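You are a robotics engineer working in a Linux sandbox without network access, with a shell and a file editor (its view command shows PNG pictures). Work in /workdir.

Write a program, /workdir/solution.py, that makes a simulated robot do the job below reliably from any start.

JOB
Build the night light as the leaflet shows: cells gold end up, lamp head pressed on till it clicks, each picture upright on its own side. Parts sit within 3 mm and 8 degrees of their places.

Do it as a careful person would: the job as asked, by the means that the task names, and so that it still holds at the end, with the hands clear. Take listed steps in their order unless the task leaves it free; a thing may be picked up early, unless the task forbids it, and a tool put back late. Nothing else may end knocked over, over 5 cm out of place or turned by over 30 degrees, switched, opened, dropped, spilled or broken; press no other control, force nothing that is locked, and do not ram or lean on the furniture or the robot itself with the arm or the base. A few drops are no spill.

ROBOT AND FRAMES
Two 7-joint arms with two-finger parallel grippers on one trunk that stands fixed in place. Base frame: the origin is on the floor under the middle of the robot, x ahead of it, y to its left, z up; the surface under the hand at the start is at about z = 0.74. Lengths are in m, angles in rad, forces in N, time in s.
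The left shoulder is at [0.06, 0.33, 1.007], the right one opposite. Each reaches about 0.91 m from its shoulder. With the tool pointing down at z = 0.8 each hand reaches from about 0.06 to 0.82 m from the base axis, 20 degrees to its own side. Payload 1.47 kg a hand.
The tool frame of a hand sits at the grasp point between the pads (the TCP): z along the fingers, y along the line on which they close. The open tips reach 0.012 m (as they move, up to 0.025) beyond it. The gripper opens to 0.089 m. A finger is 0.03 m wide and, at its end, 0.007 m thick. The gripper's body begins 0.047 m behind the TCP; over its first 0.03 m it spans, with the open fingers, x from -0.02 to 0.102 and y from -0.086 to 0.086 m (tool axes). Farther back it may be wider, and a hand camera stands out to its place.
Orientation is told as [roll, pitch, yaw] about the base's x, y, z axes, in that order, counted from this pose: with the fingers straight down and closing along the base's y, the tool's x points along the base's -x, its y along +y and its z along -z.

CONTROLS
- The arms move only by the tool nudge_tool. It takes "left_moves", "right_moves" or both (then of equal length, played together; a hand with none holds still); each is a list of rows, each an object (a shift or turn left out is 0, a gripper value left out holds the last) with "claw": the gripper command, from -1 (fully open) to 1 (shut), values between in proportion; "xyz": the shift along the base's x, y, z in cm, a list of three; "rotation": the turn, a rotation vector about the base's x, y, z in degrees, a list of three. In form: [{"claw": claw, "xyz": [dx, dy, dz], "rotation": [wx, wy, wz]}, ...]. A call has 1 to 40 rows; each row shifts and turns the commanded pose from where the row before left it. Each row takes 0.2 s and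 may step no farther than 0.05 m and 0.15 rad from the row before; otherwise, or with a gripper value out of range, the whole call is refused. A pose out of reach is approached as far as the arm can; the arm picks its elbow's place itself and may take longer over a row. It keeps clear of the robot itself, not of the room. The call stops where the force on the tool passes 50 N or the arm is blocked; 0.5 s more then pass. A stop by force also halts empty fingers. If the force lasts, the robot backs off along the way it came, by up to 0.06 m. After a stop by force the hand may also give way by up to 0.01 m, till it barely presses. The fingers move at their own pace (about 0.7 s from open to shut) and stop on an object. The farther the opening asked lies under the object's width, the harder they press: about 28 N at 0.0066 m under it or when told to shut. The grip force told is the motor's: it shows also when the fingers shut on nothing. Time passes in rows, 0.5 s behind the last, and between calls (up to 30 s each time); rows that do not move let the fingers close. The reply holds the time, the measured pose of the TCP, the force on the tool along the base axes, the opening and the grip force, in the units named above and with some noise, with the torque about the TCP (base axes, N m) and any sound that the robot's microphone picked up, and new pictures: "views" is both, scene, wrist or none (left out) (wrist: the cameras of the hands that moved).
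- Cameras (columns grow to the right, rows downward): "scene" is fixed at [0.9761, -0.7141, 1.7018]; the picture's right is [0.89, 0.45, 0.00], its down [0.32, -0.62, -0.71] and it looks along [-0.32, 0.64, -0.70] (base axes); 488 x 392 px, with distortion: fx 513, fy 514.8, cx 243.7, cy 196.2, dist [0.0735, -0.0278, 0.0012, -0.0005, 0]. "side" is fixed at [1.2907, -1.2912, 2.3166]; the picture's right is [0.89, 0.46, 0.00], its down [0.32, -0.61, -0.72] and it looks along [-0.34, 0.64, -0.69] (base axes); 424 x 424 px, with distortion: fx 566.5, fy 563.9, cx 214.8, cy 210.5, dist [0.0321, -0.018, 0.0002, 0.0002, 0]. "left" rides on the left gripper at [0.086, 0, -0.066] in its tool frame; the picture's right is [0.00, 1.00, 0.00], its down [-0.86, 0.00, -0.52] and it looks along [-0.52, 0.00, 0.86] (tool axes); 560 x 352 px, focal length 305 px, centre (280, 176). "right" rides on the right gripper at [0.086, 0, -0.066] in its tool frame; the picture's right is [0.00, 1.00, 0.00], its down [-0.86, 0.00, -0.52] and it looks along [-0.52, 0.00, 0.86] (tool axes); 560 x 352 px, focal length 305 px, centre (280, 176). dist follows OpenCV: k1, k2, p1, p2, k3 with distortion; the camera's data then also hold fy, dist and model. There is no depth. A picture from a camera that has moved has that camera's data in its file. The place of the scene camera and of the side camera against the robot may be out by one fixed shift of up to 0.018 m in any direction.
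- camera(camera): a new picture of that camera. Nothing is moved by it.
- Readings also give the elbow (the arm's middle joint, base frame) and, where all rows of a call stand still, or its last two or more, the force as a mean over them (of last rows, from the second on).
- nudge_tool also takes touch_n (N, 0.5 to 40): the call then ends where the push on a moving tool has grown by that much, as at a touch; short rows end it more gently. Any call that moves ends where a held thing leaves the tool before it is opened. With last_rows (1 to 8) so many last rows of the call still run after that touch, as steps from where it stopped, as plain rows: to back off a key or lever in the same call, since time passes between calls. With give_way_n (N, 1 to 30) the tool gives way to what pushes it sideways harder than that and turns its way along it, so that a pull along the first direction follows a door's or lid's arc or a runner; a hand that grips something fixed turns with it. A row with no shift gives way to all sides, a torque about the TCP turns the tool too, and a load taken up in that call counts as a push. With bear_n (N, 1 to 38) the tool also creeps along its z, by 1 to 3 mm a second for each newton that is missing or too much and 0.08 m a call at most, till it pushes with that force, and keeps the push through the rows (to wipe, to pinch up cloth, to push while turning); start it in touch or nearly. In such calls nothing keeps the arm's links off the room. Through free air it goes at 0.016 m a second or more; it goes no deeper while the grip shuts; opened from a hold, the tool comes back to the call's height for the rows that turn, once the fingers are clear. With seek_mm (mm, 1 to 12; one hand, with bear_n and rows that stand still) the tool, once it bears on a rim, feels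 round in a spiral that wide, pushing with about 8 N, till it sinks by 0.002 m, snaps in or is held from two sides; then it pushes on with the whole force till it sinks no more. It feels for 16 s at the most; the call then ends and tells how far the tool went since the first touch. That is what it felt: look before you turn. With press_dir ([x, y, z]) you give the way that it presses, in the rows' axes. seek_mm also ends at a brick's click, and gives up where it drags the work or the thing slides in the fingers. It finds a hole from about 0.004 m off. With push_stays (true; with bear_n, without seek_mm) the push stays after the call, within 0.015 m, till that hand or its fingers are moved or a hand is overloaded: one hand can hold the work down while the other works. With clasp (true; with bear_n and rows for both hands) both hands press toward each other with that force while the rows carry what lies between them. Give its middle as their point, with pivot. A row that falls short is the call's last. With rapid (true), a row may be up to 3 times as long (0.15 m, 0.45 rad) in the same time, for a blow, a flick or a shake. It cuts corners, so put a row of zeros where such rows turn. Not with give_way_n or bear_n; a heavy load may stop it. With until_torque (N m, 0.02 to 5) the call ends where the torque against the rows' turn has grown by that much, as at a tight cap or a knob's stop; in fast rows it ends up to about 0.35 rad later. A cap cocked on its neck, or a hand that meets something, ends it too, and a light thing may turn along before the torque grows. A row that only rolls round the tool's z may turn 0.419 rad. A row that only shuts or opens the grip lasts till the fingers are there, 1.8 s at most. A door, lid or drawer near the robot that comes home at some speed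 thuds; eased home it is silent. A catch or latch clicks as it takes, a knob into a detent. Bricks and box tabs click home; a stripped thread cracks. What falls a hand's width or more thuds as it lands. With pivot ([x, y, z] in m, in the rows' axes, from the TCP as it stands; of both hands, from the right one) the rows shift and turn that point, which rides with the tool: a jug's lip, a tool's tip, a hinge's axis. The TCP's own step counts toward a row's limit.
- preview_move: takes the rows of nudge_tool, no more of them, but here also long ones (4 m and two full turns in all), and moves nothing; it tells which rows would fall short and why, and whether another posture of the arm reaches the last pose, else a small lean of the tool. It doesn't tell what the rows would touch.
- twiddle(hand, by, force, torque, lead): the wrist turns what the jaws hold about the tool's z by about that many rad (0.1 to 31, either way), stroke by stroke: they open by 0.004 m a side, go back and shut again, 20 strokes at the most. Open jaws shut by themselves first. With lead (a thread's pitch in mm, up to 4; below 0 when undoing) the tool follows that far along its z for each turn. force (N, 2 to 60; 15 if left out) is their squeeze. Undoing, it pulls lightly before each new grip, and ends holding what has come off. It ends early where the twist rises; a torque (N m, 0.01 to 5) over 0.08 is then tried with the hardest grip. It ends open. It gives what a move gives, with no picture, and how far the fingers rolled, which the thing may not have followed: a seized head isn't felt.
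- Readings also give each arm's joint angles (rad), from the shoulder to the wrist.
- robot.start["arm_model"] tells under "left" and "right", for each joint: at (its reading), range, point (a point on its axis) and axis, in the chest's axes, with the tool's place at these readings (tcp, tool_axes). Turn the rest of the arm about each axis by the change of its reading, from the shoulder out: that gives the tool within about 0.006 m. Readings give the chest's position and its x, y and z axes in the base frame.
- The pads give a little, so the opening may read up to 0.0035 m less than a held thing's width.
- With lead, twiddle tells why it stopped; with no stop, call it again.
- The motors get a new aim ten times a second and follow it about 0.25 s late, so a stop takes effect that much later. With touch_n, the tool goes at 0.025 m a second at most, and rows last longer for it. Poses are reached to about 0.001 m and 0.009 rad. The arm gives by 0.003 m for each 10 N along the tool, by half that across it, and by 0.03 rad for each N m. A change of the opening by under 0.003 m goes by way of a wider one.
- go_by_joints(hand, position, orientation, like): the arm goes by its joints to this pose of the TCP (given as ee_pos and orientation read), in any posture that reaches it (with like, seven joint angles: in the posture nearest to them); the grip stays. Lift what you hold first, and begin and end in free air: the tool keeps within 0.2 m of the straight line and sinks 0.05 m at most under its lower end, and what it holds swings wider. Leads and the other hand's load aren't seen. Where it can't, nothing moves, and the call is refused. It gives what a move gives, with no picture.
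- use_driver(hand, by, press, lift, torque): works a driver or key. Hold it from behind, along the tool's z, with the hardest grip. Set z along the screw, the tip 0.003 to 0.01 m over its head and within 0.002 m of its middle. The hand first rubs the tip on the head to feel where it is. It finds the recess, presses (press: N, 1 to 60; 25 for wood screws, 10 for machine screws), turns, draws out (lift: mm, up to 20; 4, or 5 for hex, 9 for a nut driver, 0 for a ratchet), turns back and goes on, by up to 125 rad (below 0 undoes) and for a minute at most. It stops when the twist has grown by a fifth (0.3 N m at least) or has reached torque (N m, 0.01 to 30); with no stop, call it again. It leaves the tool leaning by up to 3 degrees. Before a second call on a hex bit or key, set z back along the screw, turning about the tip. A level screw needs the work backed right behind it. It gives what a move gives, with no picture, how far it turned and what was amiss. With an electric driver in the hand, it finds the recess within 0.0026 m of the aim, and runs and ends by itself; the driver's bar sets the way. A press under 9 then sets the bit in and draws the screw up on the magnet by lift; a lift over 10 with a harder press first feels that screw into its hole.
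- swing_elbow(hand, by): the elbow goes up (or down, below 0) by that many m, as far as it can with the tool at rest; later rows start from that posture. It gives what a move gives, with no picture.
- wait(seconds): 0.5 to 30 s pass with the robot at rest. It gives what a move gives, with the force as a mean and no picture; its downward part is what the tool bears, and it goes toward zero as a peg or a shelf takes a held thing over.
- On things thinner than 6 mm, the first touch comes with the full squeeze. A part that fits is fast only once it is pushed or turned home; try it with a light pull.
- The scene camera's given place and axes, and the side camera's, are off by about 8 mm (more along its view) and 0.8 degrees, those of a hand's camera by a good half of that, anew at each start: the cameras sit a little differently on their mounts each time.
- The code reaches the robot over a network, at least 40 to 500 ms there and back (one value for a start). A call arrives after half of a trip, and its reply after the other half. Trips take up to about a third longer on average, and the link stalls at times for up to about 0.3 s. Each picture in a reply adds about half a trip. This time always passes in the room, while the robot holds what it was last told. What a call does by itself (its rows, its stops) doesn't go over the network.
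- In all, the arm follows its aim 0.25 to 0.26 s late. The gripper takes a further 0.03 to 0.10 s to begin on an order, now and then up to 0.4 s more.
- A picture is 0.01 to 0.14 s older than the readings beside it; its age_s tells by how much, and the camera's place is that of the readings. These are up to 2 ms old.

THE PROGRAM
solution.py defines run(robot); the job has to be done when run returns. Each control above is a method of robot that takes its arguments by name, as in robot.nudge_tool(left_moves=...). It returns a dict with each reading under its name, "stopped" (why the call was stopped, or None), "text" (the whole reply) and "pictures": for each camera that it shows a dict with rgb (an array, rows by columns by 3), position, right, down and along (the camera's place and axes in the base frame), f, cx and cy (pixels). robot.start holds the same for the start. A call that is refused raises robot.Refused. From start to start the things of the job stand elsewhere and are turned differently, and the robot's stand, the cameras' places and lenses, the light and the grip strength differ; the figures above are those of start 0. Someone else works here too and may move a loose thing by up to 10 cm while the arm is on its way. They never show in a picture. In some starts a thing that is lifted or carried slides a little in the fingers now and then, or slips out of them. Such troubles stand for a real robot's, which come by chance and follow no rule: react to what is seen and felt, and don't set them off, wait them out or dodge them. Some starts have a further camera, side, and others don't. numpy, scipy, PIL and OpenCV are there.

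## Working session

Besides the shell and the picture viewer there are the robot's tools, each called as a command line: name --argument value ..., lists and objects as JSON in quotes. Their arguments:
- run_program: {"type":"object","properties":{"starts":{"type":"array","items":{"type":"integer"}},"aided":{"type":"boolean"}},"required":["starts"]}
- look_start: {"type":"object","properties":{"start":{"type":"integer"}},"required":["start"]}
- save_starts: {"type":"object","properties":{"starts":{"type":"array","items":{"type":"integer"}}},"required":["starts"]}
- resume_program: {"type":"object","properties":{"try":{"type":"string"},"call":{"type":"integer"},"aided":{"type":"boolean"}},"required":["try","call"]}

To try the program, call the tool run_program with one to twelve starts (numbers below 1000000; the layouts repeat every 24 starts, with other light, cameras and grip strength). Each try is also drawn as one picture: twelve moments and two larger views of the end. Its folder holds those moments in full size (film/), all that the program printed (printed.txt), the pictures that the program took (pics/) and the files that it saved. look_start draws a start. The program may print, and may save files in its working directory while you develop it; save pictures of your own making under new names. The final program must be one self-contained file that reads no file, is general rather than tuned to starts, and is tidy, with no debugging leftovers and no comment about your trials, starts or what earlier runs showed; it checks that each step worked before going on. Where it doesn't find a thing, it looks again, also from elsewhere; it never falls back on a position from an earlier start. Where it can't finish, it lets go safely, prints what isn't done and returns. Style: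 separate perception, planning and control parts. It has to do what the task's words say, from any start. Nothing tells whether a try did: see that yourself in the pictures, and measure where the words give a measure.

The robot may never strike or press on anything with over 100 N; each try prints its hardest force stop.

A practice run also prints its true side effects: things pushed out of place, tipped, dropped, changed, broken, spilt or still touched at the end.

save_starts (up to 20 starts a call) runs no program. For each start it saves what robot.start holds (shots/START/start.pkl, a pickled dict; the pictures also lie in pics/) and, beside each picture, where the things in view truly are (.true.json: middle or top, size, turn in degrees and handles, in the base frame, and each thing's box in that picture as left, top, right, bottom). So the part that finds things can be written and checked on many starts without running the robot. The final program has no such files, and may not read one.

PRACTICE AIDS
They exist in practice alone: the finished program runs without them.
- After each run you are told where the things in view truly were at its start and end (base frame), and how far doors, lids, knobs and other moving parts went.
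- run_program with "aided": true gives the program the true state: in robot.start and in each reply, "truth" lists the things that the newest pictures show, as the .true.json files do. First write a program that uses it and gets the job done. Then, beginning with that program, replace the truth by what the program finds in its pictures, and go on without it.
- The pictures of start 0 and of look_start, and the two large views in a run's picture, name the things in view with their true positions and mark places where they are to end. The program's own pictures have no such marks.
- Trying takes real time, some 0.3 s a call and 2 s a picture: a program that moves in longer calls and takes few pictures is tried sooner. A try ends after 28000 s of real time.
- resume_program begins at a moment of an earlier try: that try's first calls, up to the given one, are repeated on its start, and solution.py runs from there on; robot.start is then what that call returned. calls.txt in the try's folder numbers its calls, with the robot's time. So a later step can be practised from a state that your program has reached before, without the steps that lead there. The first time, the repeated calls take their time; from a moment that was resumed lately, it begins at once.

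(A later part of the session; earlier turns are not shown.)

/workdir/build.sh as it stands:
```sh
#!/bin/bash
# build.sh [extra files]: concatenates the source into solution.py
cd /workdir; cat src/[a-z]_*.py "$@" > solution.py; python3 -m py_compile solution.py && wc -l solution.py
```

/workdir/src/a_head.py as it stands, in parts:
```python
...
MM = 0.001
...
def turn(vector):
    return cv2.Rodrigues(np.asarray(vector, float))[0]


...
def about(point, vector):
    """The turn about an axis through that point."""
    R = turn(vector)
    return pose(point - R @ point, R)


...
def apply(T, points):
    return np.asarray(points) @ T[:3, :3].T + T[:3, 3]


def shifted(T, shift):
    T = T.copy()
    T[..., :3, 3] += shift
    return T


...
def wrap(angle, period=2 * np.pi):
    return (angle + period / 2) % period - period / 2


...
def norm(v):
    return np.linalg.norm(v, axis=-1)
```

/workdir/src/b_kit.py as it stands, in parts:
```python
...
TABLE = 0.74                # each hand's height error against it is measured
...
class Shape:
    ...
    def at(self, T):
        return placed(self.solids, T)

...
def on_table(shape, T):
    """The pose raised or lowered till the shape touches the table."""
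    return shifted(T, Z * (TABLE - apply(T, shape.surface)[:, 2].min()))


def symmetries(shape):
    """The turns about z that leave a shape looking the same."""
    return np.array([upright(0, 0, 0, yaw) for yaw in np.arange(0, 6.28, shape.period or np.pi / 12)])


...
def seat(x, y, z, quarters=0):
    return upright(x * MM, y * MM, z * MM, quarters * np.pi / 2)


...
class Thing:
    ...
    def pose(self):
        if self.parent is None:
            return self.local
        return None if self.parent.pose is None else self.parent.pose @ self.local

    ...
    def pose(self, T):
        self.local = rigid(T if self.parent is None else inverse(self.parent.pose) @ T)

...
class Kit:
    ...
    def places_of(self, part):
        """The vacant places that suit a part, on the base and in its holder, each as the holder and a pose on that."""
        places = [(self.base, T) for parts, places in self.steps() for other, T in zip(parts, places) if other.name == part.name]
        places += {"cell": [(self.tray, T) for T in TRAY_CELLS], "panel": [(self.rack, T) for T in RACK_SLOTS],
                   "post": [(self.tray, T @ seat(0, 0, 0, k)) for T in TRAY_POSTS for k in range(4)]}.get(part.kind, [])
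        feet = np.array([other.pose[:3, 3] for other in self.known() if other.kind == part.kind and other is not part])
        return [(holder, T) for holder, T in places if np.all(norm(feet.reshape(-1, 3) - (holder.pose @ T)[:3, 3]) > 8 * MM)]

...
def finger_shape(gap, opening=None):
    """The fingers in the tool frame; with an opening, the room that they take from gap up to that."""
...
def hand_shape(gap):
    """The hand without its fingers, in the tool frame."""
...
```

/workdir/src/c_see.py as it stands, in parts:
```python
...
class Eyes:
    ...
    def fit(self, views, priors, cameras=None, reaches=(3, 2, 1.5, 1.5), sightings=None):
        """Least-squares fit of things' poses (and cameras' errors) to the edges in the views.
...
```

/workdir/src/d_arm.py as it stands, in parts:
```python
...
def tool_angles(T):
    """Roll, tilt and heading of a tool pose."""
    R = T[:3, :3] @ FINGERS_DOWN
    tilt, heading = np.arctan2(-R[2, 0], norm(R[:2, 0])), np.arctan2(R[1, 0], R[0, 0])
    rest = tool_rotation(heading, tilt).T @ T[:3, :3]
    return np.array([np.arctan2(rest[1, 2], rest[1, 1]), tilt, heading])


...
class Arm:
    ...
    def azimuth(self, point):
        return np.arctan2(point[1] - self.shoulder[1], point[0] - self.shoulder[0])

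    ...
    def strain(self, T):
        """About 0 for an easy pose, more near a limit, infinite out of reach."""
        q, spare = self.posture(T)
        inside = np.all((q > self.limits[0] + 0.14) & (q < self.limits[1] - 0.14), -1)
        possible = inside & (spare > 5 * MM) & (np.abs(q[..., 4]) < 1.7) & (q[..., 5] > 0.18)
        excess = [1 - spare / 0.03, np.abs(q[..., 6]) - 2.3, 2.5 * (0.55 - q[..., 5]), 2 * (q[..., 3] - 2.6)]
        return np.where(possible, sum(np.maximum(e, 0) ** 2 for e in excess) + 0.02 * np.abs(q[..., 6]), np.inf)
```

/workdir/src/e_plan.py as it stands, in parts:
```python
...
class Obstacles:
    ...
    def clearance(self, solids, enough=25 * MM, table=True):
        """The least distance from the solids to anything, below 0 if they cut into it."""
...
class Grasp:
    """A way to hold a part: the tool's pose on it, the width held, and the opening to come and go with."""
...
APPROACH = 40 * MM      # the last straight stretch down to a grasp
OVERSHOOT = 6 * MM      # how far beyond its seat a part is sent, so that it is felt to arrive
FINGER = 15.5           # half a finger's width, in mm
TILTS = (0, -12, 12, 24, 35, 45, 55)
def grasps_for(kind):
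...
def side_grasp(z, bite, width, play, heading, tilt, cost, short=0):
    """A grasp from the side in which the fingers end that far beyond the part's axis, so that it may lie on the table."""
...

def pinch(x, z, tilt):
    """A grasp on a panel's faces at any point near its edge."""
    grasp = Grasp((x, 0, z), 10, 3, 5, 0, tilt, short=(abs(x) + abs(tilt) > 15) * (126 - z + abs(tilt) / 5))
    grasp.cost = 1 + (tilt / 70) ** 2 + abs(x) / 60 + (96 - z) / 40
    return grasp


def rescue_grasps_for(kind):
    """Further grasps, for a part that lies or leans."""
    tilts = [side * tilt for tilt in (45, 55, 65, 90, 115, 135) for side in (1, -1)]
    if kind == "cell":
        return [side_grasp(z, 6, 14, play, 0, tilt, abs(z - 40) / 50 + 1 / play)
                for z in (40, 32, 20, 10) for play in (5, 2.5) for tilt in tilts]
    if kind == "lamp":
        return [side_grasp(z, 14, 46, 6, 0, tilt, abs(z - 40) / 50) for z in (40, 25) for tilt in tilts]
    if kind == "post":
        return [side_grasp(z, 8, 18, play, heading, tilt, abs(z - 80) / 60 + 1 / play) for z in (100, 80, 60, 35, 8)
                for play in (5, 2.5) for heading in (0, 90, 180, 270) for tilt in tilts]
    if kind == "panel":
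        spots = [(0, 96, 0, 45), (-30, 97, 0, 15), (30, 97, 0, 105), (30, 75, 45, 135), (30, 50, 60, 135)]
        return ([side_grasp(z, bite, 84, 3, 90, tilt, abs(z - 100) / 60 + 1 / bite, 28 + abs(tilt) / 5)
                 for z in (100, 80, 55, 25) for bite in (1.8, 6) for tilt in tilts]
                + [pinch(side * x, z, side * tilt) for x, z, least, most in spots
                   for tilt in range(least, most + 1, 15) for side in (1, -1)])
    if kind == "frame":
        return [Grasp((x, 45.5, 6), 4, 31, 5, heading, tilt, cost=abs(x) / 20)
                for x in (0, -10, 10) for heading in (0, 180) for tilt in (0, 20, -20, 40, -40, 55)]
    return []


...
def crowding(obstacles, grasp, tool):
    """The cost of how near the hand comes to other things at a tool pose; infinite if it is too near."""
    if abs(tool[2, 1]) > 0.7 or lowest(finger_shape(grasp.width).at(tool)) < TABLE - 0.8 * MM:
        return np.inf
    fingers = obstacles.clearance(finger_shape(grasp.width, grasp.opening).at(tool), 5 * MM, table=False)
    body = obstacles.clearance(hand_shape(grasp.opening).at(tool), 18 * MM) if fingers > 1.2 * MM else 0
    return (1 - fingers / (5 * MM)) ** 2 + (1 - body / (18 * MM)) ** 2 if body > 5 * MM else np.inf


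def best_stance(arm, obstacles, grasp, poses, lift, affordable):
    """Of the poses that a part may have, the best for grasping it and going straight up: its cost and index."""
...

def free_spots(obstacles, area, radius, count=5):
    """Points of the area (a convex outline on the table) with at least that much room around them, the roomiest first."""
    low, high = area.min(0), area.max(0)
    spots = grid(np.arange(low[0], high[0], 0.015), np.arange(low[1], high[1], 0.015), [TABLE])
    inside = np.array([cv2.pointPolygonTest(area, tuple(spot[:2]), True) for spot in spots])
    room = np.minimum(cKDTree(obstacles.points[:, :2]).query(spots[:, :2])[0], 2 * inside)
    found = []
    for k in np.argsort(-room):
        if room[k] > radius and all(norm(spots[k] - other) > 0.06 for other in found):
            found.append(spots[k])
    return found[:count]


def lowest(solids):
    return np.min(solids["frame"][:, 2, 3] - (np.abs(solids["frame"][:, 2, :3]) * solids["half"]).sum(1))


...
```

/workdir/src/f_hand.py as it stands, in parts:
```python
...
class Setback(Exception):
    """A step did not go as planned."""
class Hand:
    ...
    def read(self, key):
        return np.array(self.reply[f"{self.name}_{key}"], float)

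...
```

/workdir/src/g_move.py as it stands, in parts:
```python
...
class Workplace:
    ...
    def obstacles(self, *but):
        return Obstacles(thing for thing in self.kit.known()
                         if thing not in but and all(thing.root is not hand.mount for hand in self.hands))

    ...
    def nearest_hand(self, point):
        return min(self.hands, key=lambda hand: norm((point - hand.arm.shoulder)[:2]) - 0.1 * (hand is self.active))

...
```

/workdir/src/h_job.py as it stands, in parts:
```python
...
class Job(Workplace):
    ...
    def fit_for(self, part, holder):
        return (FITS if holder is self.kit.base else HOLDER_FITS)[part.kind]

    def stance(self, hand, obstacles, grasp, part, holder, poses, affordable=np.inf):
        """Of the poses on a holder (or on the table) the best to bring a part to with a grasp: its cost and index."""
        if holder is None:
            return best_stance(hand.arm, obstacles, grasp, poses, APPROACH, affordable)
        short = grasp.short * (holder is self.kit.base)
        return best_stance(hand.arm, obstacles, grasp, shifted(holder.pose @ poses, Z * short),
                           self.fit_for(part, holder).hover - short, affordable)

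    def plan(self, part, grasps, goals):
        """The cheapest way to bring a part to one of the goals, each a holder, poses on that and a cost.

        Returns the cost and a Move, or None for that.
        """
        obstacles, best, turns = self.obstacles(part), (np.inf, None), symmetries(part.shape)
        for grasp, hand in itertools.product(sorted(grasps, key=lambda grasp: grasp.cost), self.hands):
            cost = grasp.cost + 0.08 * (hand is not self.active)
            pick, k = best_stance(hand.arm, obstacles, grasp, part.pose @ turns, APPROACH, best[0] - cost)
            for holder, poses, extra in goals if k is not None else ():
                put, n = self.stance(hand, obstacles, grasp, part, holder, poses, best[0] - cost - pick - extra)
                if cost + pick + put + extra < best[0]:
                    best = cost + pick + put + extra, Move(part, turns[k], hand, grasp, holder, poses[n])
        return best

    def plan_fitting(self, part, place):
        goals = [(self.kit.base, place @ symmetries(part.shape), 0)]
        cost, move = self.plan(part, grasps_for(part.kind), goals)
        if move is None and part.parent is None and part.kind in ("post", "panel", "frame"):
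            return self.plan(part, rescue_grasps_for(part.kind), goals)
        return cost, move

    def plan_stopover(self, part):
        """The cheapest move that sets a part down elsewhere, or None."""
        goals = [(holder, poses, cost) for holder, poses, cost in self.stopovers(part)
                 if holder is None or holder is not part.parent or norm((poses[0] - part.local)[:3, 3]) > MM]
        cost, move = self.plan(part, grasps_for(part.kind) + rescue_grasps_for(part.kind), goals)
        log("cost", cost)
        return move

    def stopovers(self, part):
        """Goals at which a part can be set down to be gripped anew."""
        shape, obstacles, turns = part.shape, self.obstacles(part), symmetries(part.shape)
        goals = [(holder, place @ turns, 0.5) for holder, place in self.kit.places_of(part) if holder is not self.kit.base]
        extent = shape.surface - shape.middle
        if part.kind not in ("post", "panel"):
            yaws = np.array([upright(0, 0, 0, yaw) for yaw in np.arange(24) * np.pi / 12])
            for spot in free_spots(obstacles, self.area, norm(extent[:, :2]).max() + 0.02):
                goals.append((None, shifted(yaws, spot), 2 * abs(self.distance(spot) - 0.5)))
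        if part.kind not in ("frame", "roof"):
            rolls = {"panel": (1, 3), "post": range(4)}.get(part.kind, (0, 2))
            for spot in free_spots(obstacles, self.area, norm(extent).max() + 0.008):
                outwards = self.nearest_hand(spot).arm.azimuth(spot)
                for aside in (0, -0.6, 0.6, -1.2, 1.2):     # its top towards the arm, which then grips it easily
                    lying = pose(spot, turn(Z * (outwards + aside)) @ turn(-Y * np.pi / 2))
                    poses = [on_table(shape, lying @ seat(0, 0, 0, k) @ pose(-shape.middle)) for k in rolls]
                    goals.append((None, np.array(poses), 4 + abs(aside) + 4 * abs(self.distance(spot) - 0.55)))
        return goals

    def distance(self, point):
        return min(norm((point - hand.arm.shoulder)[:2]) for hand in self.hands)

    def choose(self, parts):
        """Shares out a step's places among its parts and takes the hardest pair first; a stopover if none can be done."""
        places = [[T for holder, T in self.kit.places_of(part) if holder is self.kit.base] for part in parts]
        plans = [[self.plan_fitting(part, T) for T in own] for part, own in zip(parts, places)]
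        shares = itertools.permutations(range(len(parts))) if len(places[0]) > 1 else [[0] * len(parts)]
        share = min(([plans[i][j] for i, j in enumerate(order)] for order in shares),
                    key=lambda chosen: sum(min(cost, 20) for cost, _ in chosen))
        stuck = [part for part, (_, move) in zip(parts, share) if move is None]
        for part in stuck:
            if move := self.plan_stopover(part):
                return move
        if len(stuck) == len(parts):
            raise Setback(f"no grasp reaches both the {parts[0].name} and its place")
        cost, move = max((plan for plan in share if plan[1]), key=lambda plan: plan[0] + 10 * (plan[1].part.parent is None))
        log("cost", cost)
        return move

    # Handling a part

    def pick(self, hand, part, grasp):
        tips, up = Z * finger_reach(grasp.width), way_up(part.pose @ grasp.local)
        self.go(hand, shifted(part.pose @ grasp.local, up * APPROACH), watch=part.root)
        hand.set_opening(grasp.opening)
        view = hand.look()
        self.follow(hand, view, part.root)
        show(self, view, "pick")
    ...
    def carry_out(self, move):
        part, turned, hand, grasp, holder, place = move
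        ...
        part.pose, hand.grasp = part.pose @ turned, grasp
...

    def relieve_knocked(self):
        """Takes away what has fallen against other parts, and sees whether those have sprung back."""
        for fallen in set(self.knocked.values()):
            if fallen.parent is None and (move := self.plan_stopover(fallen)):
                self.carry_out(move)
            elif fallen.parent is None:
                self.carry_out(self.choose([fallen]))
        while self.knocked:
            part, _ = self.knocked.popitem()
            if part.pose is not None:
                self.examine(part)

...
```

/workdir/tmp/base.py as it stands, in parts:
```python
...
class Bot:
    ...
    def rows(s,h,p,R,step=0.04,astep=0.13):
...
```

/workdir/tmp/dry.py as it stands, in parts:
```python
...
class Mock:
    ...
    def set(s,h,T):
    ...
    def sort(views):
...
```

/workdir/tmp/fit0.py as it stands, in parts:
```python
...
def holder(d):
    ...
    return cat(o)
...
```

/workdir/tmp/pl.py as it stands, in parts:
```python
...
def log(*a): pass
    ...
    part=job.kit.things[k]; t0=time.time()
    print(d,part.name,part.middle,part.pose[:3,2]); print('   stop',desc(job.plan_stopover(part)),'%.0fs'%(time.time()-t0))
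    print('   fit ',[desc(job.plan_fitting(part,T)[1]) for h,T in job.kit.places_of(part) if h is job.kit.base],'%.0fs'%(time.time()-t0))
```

```bash
cd /workdir && cat >> tmp/pl.py <<'EOF'
    if os.environ.get('WHY'):
        ob=job.obstacles(part); rows=[]
        for g in grasps_for(part.kind)+rescue_grasps_for(part.kind):
            for h in job.hands:
                for tn in symmetries(part.shape):
                    tool=part.pose@tn@g.local; st=h.arm.strain(tool)+h.arm.strain(shifted(tool,Z*APPROACH))
                    if not np.isfinite(st): continue
                    f=ob.clearance(finger_shape(g.width,g.opening).at(tool),5*MM,table=False); b=ob.clearance(hand_shape(g.opening).at(tool),18*MM)
                    low=lowest(finger_shape(g.width).at(tool))-TABLE
                    rows.append((min(f-1.2*MM,b-5*MM,low+.8*MM),h.name,np.degrees(tool_angles(g.local)).round(),(apply(g.local,Z*.012)*1000).round(),g.width,np.degrees(tool_angles(tool)).round(),'f%.1f b%.1f low%.1f'%(f*1000,b*1000,low*1000)))
        rows.sort(key=lambda r:-r[0]); print('   reachable',len(rows),'ok',sum(r[0]>0 for r in rows))
        for r in rows[:6]: print('     ',*r[1:])
        print('   spots',free_spots(ob,job.area,norm(part.shape.surface-part.shape.middle).max()+.008))
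EOF
WHY=1 python3 tmp/pl.py 015_start120:panel 015_start122:post 015_start123:panel 015_start125:panel
```

```text
015_start120 moon panel [ 0.592 -0.018  0.801] [-0.98   0.199 -0.008]
   stop None 1s
   fit  [None] 3s
   reachable 173 ok 0
      left [ 0. 90.  0.] [33.  0. 97.] 0.003 [ 14.  -0. -11.] f-5.5 b6.1 low77.8
      right [ 0. 90.  0.] [33.  0. 97.] 0.003 [ 14.  -0. -11.] f-5.5 b6.1 low77.8
      left [  0. -90.   0.] [-33.   0.  97.] 0.003 [-14.   0. 169.] f-5.5 b6.1 low77.8
      right [  0. -90.   0.] [-33.   0.  97.] 0.003 [-14.   0. 169.] f-5.5 b6.1 low77.8
      left [-180.  -75.  180.] [-33.   0.  96.] 0.003 [-15. -14. 172.] f-6.1 b2.5 low74.5
      right [-180.  -75.  180.] [-33.   0.  96.] 0.003 [-15. -14. 172.] f-6.1 b2.5 low74.5
   spots [array([ 0.522, -0.125,  0.74 ])]
015_start122 post [0.565 0.099 0.749] [ 0.664 -0.747 -0.   ]
   stop None 5s
   fit  [None] 10s
   reachable 292 ok 6
      left [-180.  -65.   -0.] [10. -0. 14.] 0.018000000000000002 [ -0. -25. -48.] f5.0 b17.7 low1.0
      right [-180.  -65.   -0.] [10. -0. 14.] 0.018000000000000002 [ -0. -25. -48.] f5.0 b17.7 low1.0
      left [-180.  -65.   -0.] [10. -0. 14.] 0.018000000000000002 [ -0. -25. -48.] f5.0 b17.7 low1.0
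      right [-180.  -65.   -0.] [10. -0. 14.] 0.018000000000000002 [ -0. -25. -48.] f5.0 b17.7 low1.0
      right [180.  45. 180.] [12.  0. 10.] 0.018000000000000002 [  0.  45. 132.] f5.0 b18.0 low1.0
      right [180.  45. 180.] [12.  0. 10.] 0.018000000000000002 [  0.  45. 132.] f5.0 b18.0 low1.0
   spots [array([0.636, 0.149, 0.74 ])]
015_start123 cloud panel [0.684 0.05  0.788] [ 0.392 -0.852  0.347]
   stop None 1s
   fit  [None] 3s
   reachable 85 ok 0
      left [ 0. 60.  0.] [33.  0. 98.] 0.003 [-36.  -4. 133.] f-4.2 b0.4 low70.5
      right [ 0. 60.  0.] [33.  0. 98.] 0.003 [-36.  -4. 133.] f-4.2 b0.4 low70.5
      right [  0. -60.   0.] [-33.   0.  98.] 0.003 [ 36.   4. -47.] f-4.2 b-0.5 low70.5
      right [  0. -45.   0.] [-32.   0.  99.] 0.003 [ 37.  16. -38.] f-4.9 b0.0 low67.8
      right [ 0. 45.  0.] [32.  0. 99.] 0.003 [-37. -16. 142.] f-4.9 b-2.8 low67.8
      right [ 0. 45.  0.] [32.  0. 77.] 0.003 [-37. -16. 142.] f-8.8 b-2.7 low60.2
   spots [array([ 0.456, -0.056,  0.74 ]), array([ 0.606, -0.146,  0.74 ]), array([ 0.516, -0.101,  0.74 ])]
015_start125 star panel [0.607 0.021 0.793] [-0.961 -0.013  0.275]
   stop None 1s
   fit  [None] 3s
   reachable 160 ok 0
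      right [  0. -45.   0.] [-32.   0.  77.] 0.003 [  22.   26. -164.] f-0.1 b5.8 low67.6
      left [ -0. -55.  90.] [ 0. -8. 88.] 0.084 [-65.  -2. 148.] f-2.3 b1.4 low19.1
      left [  0. -45.  90.] [ -0. -10.  70.] 0.084 [-65.   2. 139.] f-0.5 b1.2 low14.7
      left [ -0. -65.  90.] [-0. -2. 89.] 0.084 [-65.  -6. 157.] f-3.1 b2.4 low16.2
      left [ -0. -65.  90.] [-0. -6. 89.] 0.084 [-65.  -6. 157.] f-3.1 b3.8 low17.6
      left [ 0. 65. 90.] [ 0.  6. 89.] 0.084 [ 65.   6. -23.] f-3.1 b2.0 low17.6
   spots [array([ 0.443, -0.053,  0.74 ]), array([ 0.518, -0.098,  0.74 ])]
```

```bash
cd /workdir && python3 - <<'EOF'
p='/workdir/src/e_plan.py'; s=open(p).read()
a=s.index("def pinch(x, z, tilt):"); b=s.index("def rescue_grasps_for(kind):")
s=s[:a]+'''def pinches():
    """Grasps on a panel's faces all along its edges."""
    edges = [((x, 0, 109), 0) for x in range(-36, 37, 12)] + [((x, 0, 0), 180) for x in range(-36, 37, 12)]
    edges += [((42 * side, 0, z), 90 * side) for z in range(6, 104, 12) for side in (1, -1)]
    grasps = []
    for (point, outwards), slant, (bite, play) in itertools.product(edges, range(-60, 61, 20), ((16, 5), (9, 3))):
        x, _, z = point - turn(Y * np.radians(outwards)) @ Z * bite / 2
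        tilt = wrap(outwards + slant, 360)
        grasps.append(Grasp((x, 0, z), bite / 2, 3, play, 0, tilt, short=128 - z + abs(tilt) / 5))
        grasps[-1].cost = 8 / bite + (slant / 60) ** 2 + (tilt / 90) ** 2 + abs(x) / 60 + (109 - z) / 60
    return grasps


@functools.cache
'''+s[b:]
s=s.replace('''        spots = [(0, 96, 0, 45), (-30, 97, 0, 15), (30, 97, 0, 105), (30, 75, 45, 135), (30, 50, 60, 135)]
        return ([side_grasp(z, bite, 84, 3, 90, tilt, abs(z - 100) / 60 + 1 / bite, 28 + abs(tilt) / 5)
                 for z in (100, 80, 55, 25) for bite in (1.8, 6) for tilt in tilts]
                + [pinch(side * x, z, side * tilt) for x, z, least, most in spots
                   for tilt in range(least, most + 1, 15) for side in (1, -1)])
''','''        return pinches() + [side_grasp(z, bite, 84, 3, 90, tilt, abs(z - 100) / 60 + 1 / bite, 128 - z + abs(tilt) / 5)
                            for z in (100, 80, 55, 25) for bite in (1.8, 6) for tilt in tilts]
''')
s=s.replace('''def free_spots(obstacles, area, radius, count=5):''','''def free_spots(obstacles, area, radius, count=8):''')
s=s.replace('''norm(spots[k] - other) > 0.06 for''','''norm(spots[k] - other) > 0.05 for''')
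s=s.replace('''def lowest(solids):''','''def lying_poses(part, spot, heading):
    """Poses from which a part, when let go, lies at a spot with its top towards heading; and those in which it leans."""
    shape = part.shape
    rolls = {"panel": (1, 3), "post": range(4)}.get(part.kind, (0, 2))
    lying = pose(spot, turn(Z * heading) @ turn(Y * np.pi / 2))
    flat = np.array([on_table(shape, lying @ seat(0, 0, 0, k) @ pose(-shape.middle)) for k in rolls])
    hinges = [(np.array(point) * MM, np.array(axis) * np.radians(55) * side) for side in (1, -1)
              for point, axis in (((0, 0, 0), X), ((0, 0, 109), X), ((42, 0, 0), Z), ((-42, 0, 0), Z))]
    tipped = [T @ about(*hinge) for T in flat for hinge in hinges] if part.kind == "panel" else []
    return flat, np.array([on_table(shape, T) for T in tipped if apply(T, shape.middle)[2] > TABLE + 0.01])


def lowest(solids):''')
open(p,'w').write(s)

p='/workdir/src/h_job.py'; s=open(p).read()
a=s.index('        if part.kind not in ("frame", "roof"):\n            rolls'); b=s.index("    def distance(self, point):")
s=s[:a]+'''        for spot in free_spots(obstacles, self.area, 0.04) if part.kind not in ("frame", "roof") else ():
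            inwards = self.nearest_hand(spot).arm.azimuth(spot) + np.pi     # with its top that way it is easy to grip
            for aside in np.radians(np.arange(-180, 180, 30)):
                flat, tipped = lying_poses(part, spot, inwards + aside)
                room = obstacles.clearance(shape.at(flat[0]), 0.04, table=False)
                cost = 4 + abs(aside) + 4 * abs(self.distance(spot) - 0.55) + (0.04 - room) / 0.015
                if room > 0.015:
                    goals += [(None, flat, cost)] + [(None, tipped, cost + 3)] * bool(len(tipped))
        return sorted(goals, key=lambda goal: goal[2])

'''+s[b:]
s=s.replace('''        short = grasp.short * (holder is self.kit.base)
        return best_stance(hand.arm, obstacles, grasp, shifted(holder.pose @ poses, Z * short),
                           self.fit_for(part, holder).hover - short, affordable)
''','''        fit, short = self.fit_for(part, holder), grasp.short * (holder is self.kit.base)
        if short > fit.entry - fit.safe - 5 * MM > 0 and short:
            return np.inf, None
        return best_stance(hand.arm, obstacles, grasp, shifted(holder.pose @ poses, Z * short), fit.hover - short, affordable)
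'''.replace("if short > fit.entry - fit.safe - 5 * MM > 0 and short:","if short > 0.9 * (fit.entry - fit.safe):"))
s=s.replace('''            for holder, poses, extra in goals if k is not None else ():
''','''            for holder, poses, extra in goals:
                if cost + pick + extra >= best[0]:
                    break
''')
s=s.replace('''        """The cheapest way to bring a part to one of the goals, each a holder, poses on that and a cost.
''','''        """The cheapest way to bring a part to one of the goals: each a holder, poses on that and a cost, cheapest first.
''')
open(p,'w').write(s)
EOF
WHY=1 python3 tmp/pl.py 015_start120:panel 015_start121:panel 015_start122:post 015_start123:panel 015_start125:panel | grep -v "^      " 
```

```text
015_start120 moon panel [ 0.592 -0.018  0.801] [-0.98   0.199 -0.008]
   stop None 5s
   fit  [None] 10s
   reachable 435 ok 0
   spots [array([ 0.522, -0.125,  0.74 ])]
015_start121 cat panel [ 0.592 -0.048  0.802] [ 0.564 -0.577  0.591]
   stop right grasp [ 0. 20.  0.] at [ 38.   0. 106.] w0.003 tool [-20. -30. 158.] -> panel holder [ 0.    -0.06   0.006] [0. 0. 1.] 4s
   fit  ['right grasp [ 0. 20.  0.] at [ 39.   0. 112.] w0.003 tool [-20. -30. 158.] -> base [ 0.    -0.047  0.02 ] [0. 0. 1.]'] 8s
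   reachable 578 ok 153
   spots [array([ 0.499, -0.117,  0.74 ])]
015_start122 post [0.565 0.099 0.749] [ 0.664 -0.747 -0.   ]
   stop right grasp [-180.  -65.   -0.] at [10. -0. 14.] w0.018000000000000002 tool [ -0. -25. -48.] -> None [0.429 0.019 0.749] [-0.336 -0.942  0.   ] 4s
   fit  [None] 9s
   reachable 292 ok 6
   spots [array([0.636, 0.149, 0.74 ]), array([0.666, 0.104, 0.74 ])]
015_start123 cloud panel [0.684 0.05  0.788] [ 0.392 -0.852  0.347]
   stop left grasp [ 0. 60.  0.] at [ 31.   0. 109.] w0.003 tool [-36.  -4. 133.] -> panel holder [ 0.    -0.06   0.006] [0. 0. 1.] 5s
   fit  [None] 10s
   reachable 422 ok 2
   spots [array([ 0.456, -0.056,  0.74 ]), array([ 0.606, -0.146,  0.74 ]), array([ 0.501, -0.086,  0.74 ])]
015_start125 star panel [0.607 0.021 0.793] [-0.961 -0.013  0.275]
   stop right grasp [  0. -50.   0.] at [-44.   0. 107.] w0.003 tool [  21.   22. -166.] -> None [ 0.487 -0.021  0.741] [-0.465 -0.336  0.819] 6s
   fit  ['left grasp [  0. -70.   0.] at [-45.   0. 105.] w0.003 tool [  19.    3. -172.] -> base [-0.047  0.     0.02 ] [0. 0. 1.]'] 10s
   reachable 418 ok 25
   spots [array([ 0.443, -0.053,  0.74 ]), array([ 0.518, -0.098,  0.74 ])]
```

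```bash
cd /workdir && WHY=1 python3 tmp/pl.py 015_start120:panel | tail -8; sed -i "s/^KINDS = .*/KINDS = (('panel',), ('post', 'panel'), ('post', 'frame'), ('panel', 'roof'), ('lamp', 'roof', 'frame'))/" tmp/stress.py; sed -i "s/^KINDS = .*/KINDS = (('lamp', 'panel'), ('post', 'panel'), ('post', 'frame'), ('panel', 'roof'), ('lamp', 'roof', 'frame'))/" tmp/stress.py; python3 tmp/dry.py 19; ./build.sh tmp/harness.py tmp/stress.py
```

```text
   reachable 435 ok 0
      right [180.  70. 180.] [45.  0.  3.] 0.003 [15. 19. -6.] f-1.2 b18.0 low86.5
      right [-180.  -70.  180.] [-45.   0.   3.] 0.003 [-15. -19. 174.] f-1.2 b18.0 low86.5
      right [  0. -90.   0.] [-46.   0.   6.] 0.003 [-14.   0. 169.] f-1.9 b14.2 low91.2
      right [ 0. 90.  0.] [46.  0.  6.] 0.003 [ 14.  -0. -11.] f-1.9 b14.2 low91.2
      right [  0. -90.   0.] [-39.   0.   6.] 0.003 [-14.   0. 169.] f-2.0 b11.2 low84.4
      right [ 0. 90.  0.] [39.  0.  6.] 0.003 [ 14.  -0. -11.] f-2.0 b11.2 low84.4
   spots [array([ 0.522, -0.125,  0.74 ])]
19 23s 253 82 views8/5 ceL-12:0.3 ceL-0:0.5 laR-0:0.1 poR12:0.1 poR-0:0.1 poR12:0.1 poR-0:0.0 clR30e:2.4 stR12e:1.0 caR22e:1.3 moR12:0.2 toR-0:0.0 roR-0:0.0
2219 solution.py
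```

```bash
cd /workdir && python3 - <<'EOF'
p='/workdir/src/e_plan.py'; s=open(p).read()
s=s.replace('''    body = obstacles.clearance(hand_shape(grasp.opening).at(tool), 18 * MM) if fingers > 1.2 * MM else 0
    return (1 - fingers / (5 * MM)) ** 2 + (1 - body / (18 * MM)) ** 2 if body > 5 * MM else np.inf
''','''    body = obstacles.clearance(hand_shape(grasp.opening).at(tool), 18 * MM) if fingers > -2.5 * MM else 0
    cost = (1 - fingers / (5 * MM)) ** 2 * (1 if fingers > 1.2 * MM else 2 * BRUSHING) + (1 - body / (18 * MM)) ** 2
    return cost if body > 5 * MM else np.inf
''')
s=s.replace('''FINGER = 15.5 ''','''BRUSHING = 20           # a move in which the fingers may brush against something costs at least this
FINGER = 15.5 ''')
open(p,'w').write(s)
p='/workdir/src/h_job.py'; s=open(p).read()
a=s.index("    def plan_fitting(self"); b=s.index("    def stopovers(self")
s=s[:a]+'''    def plan_fitting(self, part, place):
        goals = [(self.kit.base, place @ symmetries(part.shape), 0)]
        best = self.plan(part, grasps_for(part.kind), goals)
        if best[0] > BRUSHING and part.parent is None and part.kind in ("post", "panel", "frame"):
            return self.plan(part, rescue_grasps_for(part.kind), goals, best)
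        return best

    def plan_stopover(self, part, best):
        """The cheapest way to set a part down elsewhere, if that is better than the best so far."""
        goals = [(holder, poses, cost) for holder, poses, cost in self.stopovers(part)
                 if holder is None or holder is not part.parent or norm((poses[0] - part.local)[:3, 3]) > MM]
        return self.plan(part, grasps_for(part.kind) + rescue_grasps_for(part.kind), goals, best)

'''+s[b:]
s=s.replace('''    def plan(self, part, grasps, goals):''','''    def plan(self, part, grasps, goals, best=(np.inf, None)):''')
s=s.replace('''        Returns the cost and a Move, or None for that.
        """
        obstacles, best, turns = self.obstacles(part), (np.inf, None), symmetries(part.shape)''','''        Returns the cost and a Move, or best if none is cheaper.
        """
        obstacles, turns = self.obstacles(part), symmetries(part.shape)''')
a=s.index("    def choose(self, parts):"); b=s.index("    # Handling a part")
s=s[:a]+'''    def choose(self, parts, stopover=False):
        """Shares out a step's places among its parts and takes the hardest pair first, by a stopover if need be."""
        places = [[T for holder, T in self.kit.places_of(part) if holder is self.kit.base] for part in parts]
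        plans = [[self.plan_fitting(part, T) for T in own] or [(np.inf, None)] for part, own in zip(parts, places)]
        shares = itertools.product(*[range(len(own)) for own in plans])
        share = min(([own[k] for own, k in zip(plans, order)] for order in shares if len(plans[0]) < len(parts) or len(set(order)) == len(parts)),
                    key=lambda chosen: sum(min(cost, 50) for cost, _ in chosen))
        share = [self.plan_stopover(part, (cost + BRUSHING * stopover, move)) if cost > BRUSHING or stopover else (cost, move)
                 for part, (cost, move) in zip(parts, share)]
        share = [(cost, move) for cost, move in share if move]
        if not share:
            raise Setback(f"no grasp reaches both the {parts[0].name} and its place")
        cost, move = max(share, key=lambda plan: (plan[0] < BRUSHING, plan[1].part.parent is None, plan[0]))
        log("cost", cost)
        return move

'''+s[b:]
s=s.replace('''            if fallen.parent is None and (move := self.plan_stopover(fallen)):
                self.carry_out(move)
            elif fallen.parent is None:
                self.carry_out(self.choose([fallen]))
''','''            if fallen.parent is None:
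                self.carry_out(self.choose([fallen], stopover=True))
''')
open(p,'w').write(s)
EOF
sed -i 's/desc(job.plan_stopover(part))/desc(job.plan_stopover(part,(np.inf,None))[1])/' tmp/pl.py
python3 tmp/pl.py 015_start120:panel; python3 tmp/dry.py 19 20; ./build.sh tmp/harness.py tmp/stress.py
```

```text
015_start120 moon panel [ 0.592 -0.018  0.801] [-0.98   0.199 -0.008]
   stop right grasp [-180.  -70.  180.] at [-45.   0.   3.] w0.003 tool [-15. -19. 174.] -> None [ 0.564 -0.086  0.775] [-0.914 -0.406  0.   ] 6s
   fit  [None] 10s
19 21s 253 82 views8/5 ceL-12:0.3 ceL-0:0.5 laR-0:0.1 poR12:0.1 poR-0:0.1 poR12:0.1 poR-0:0.0 clR30e:2.4 stR12e:1.0 caR22e:1.3 moR12:0.2 toR-0:0.0 roR-0:0.0
20 22s 255 82 views8/5 ceL-12:0.3 ceL-0:0.5 laR-0:0.1 poL24:0.7 poR-0:0.1 poL-0:0.1 poL-0:0.0 clR27e:1.6 stR12e:0.9 caR22e:1.1 moR12:0.2 toR-0:0.0 roR-0:0.0
2216 solution.py
```

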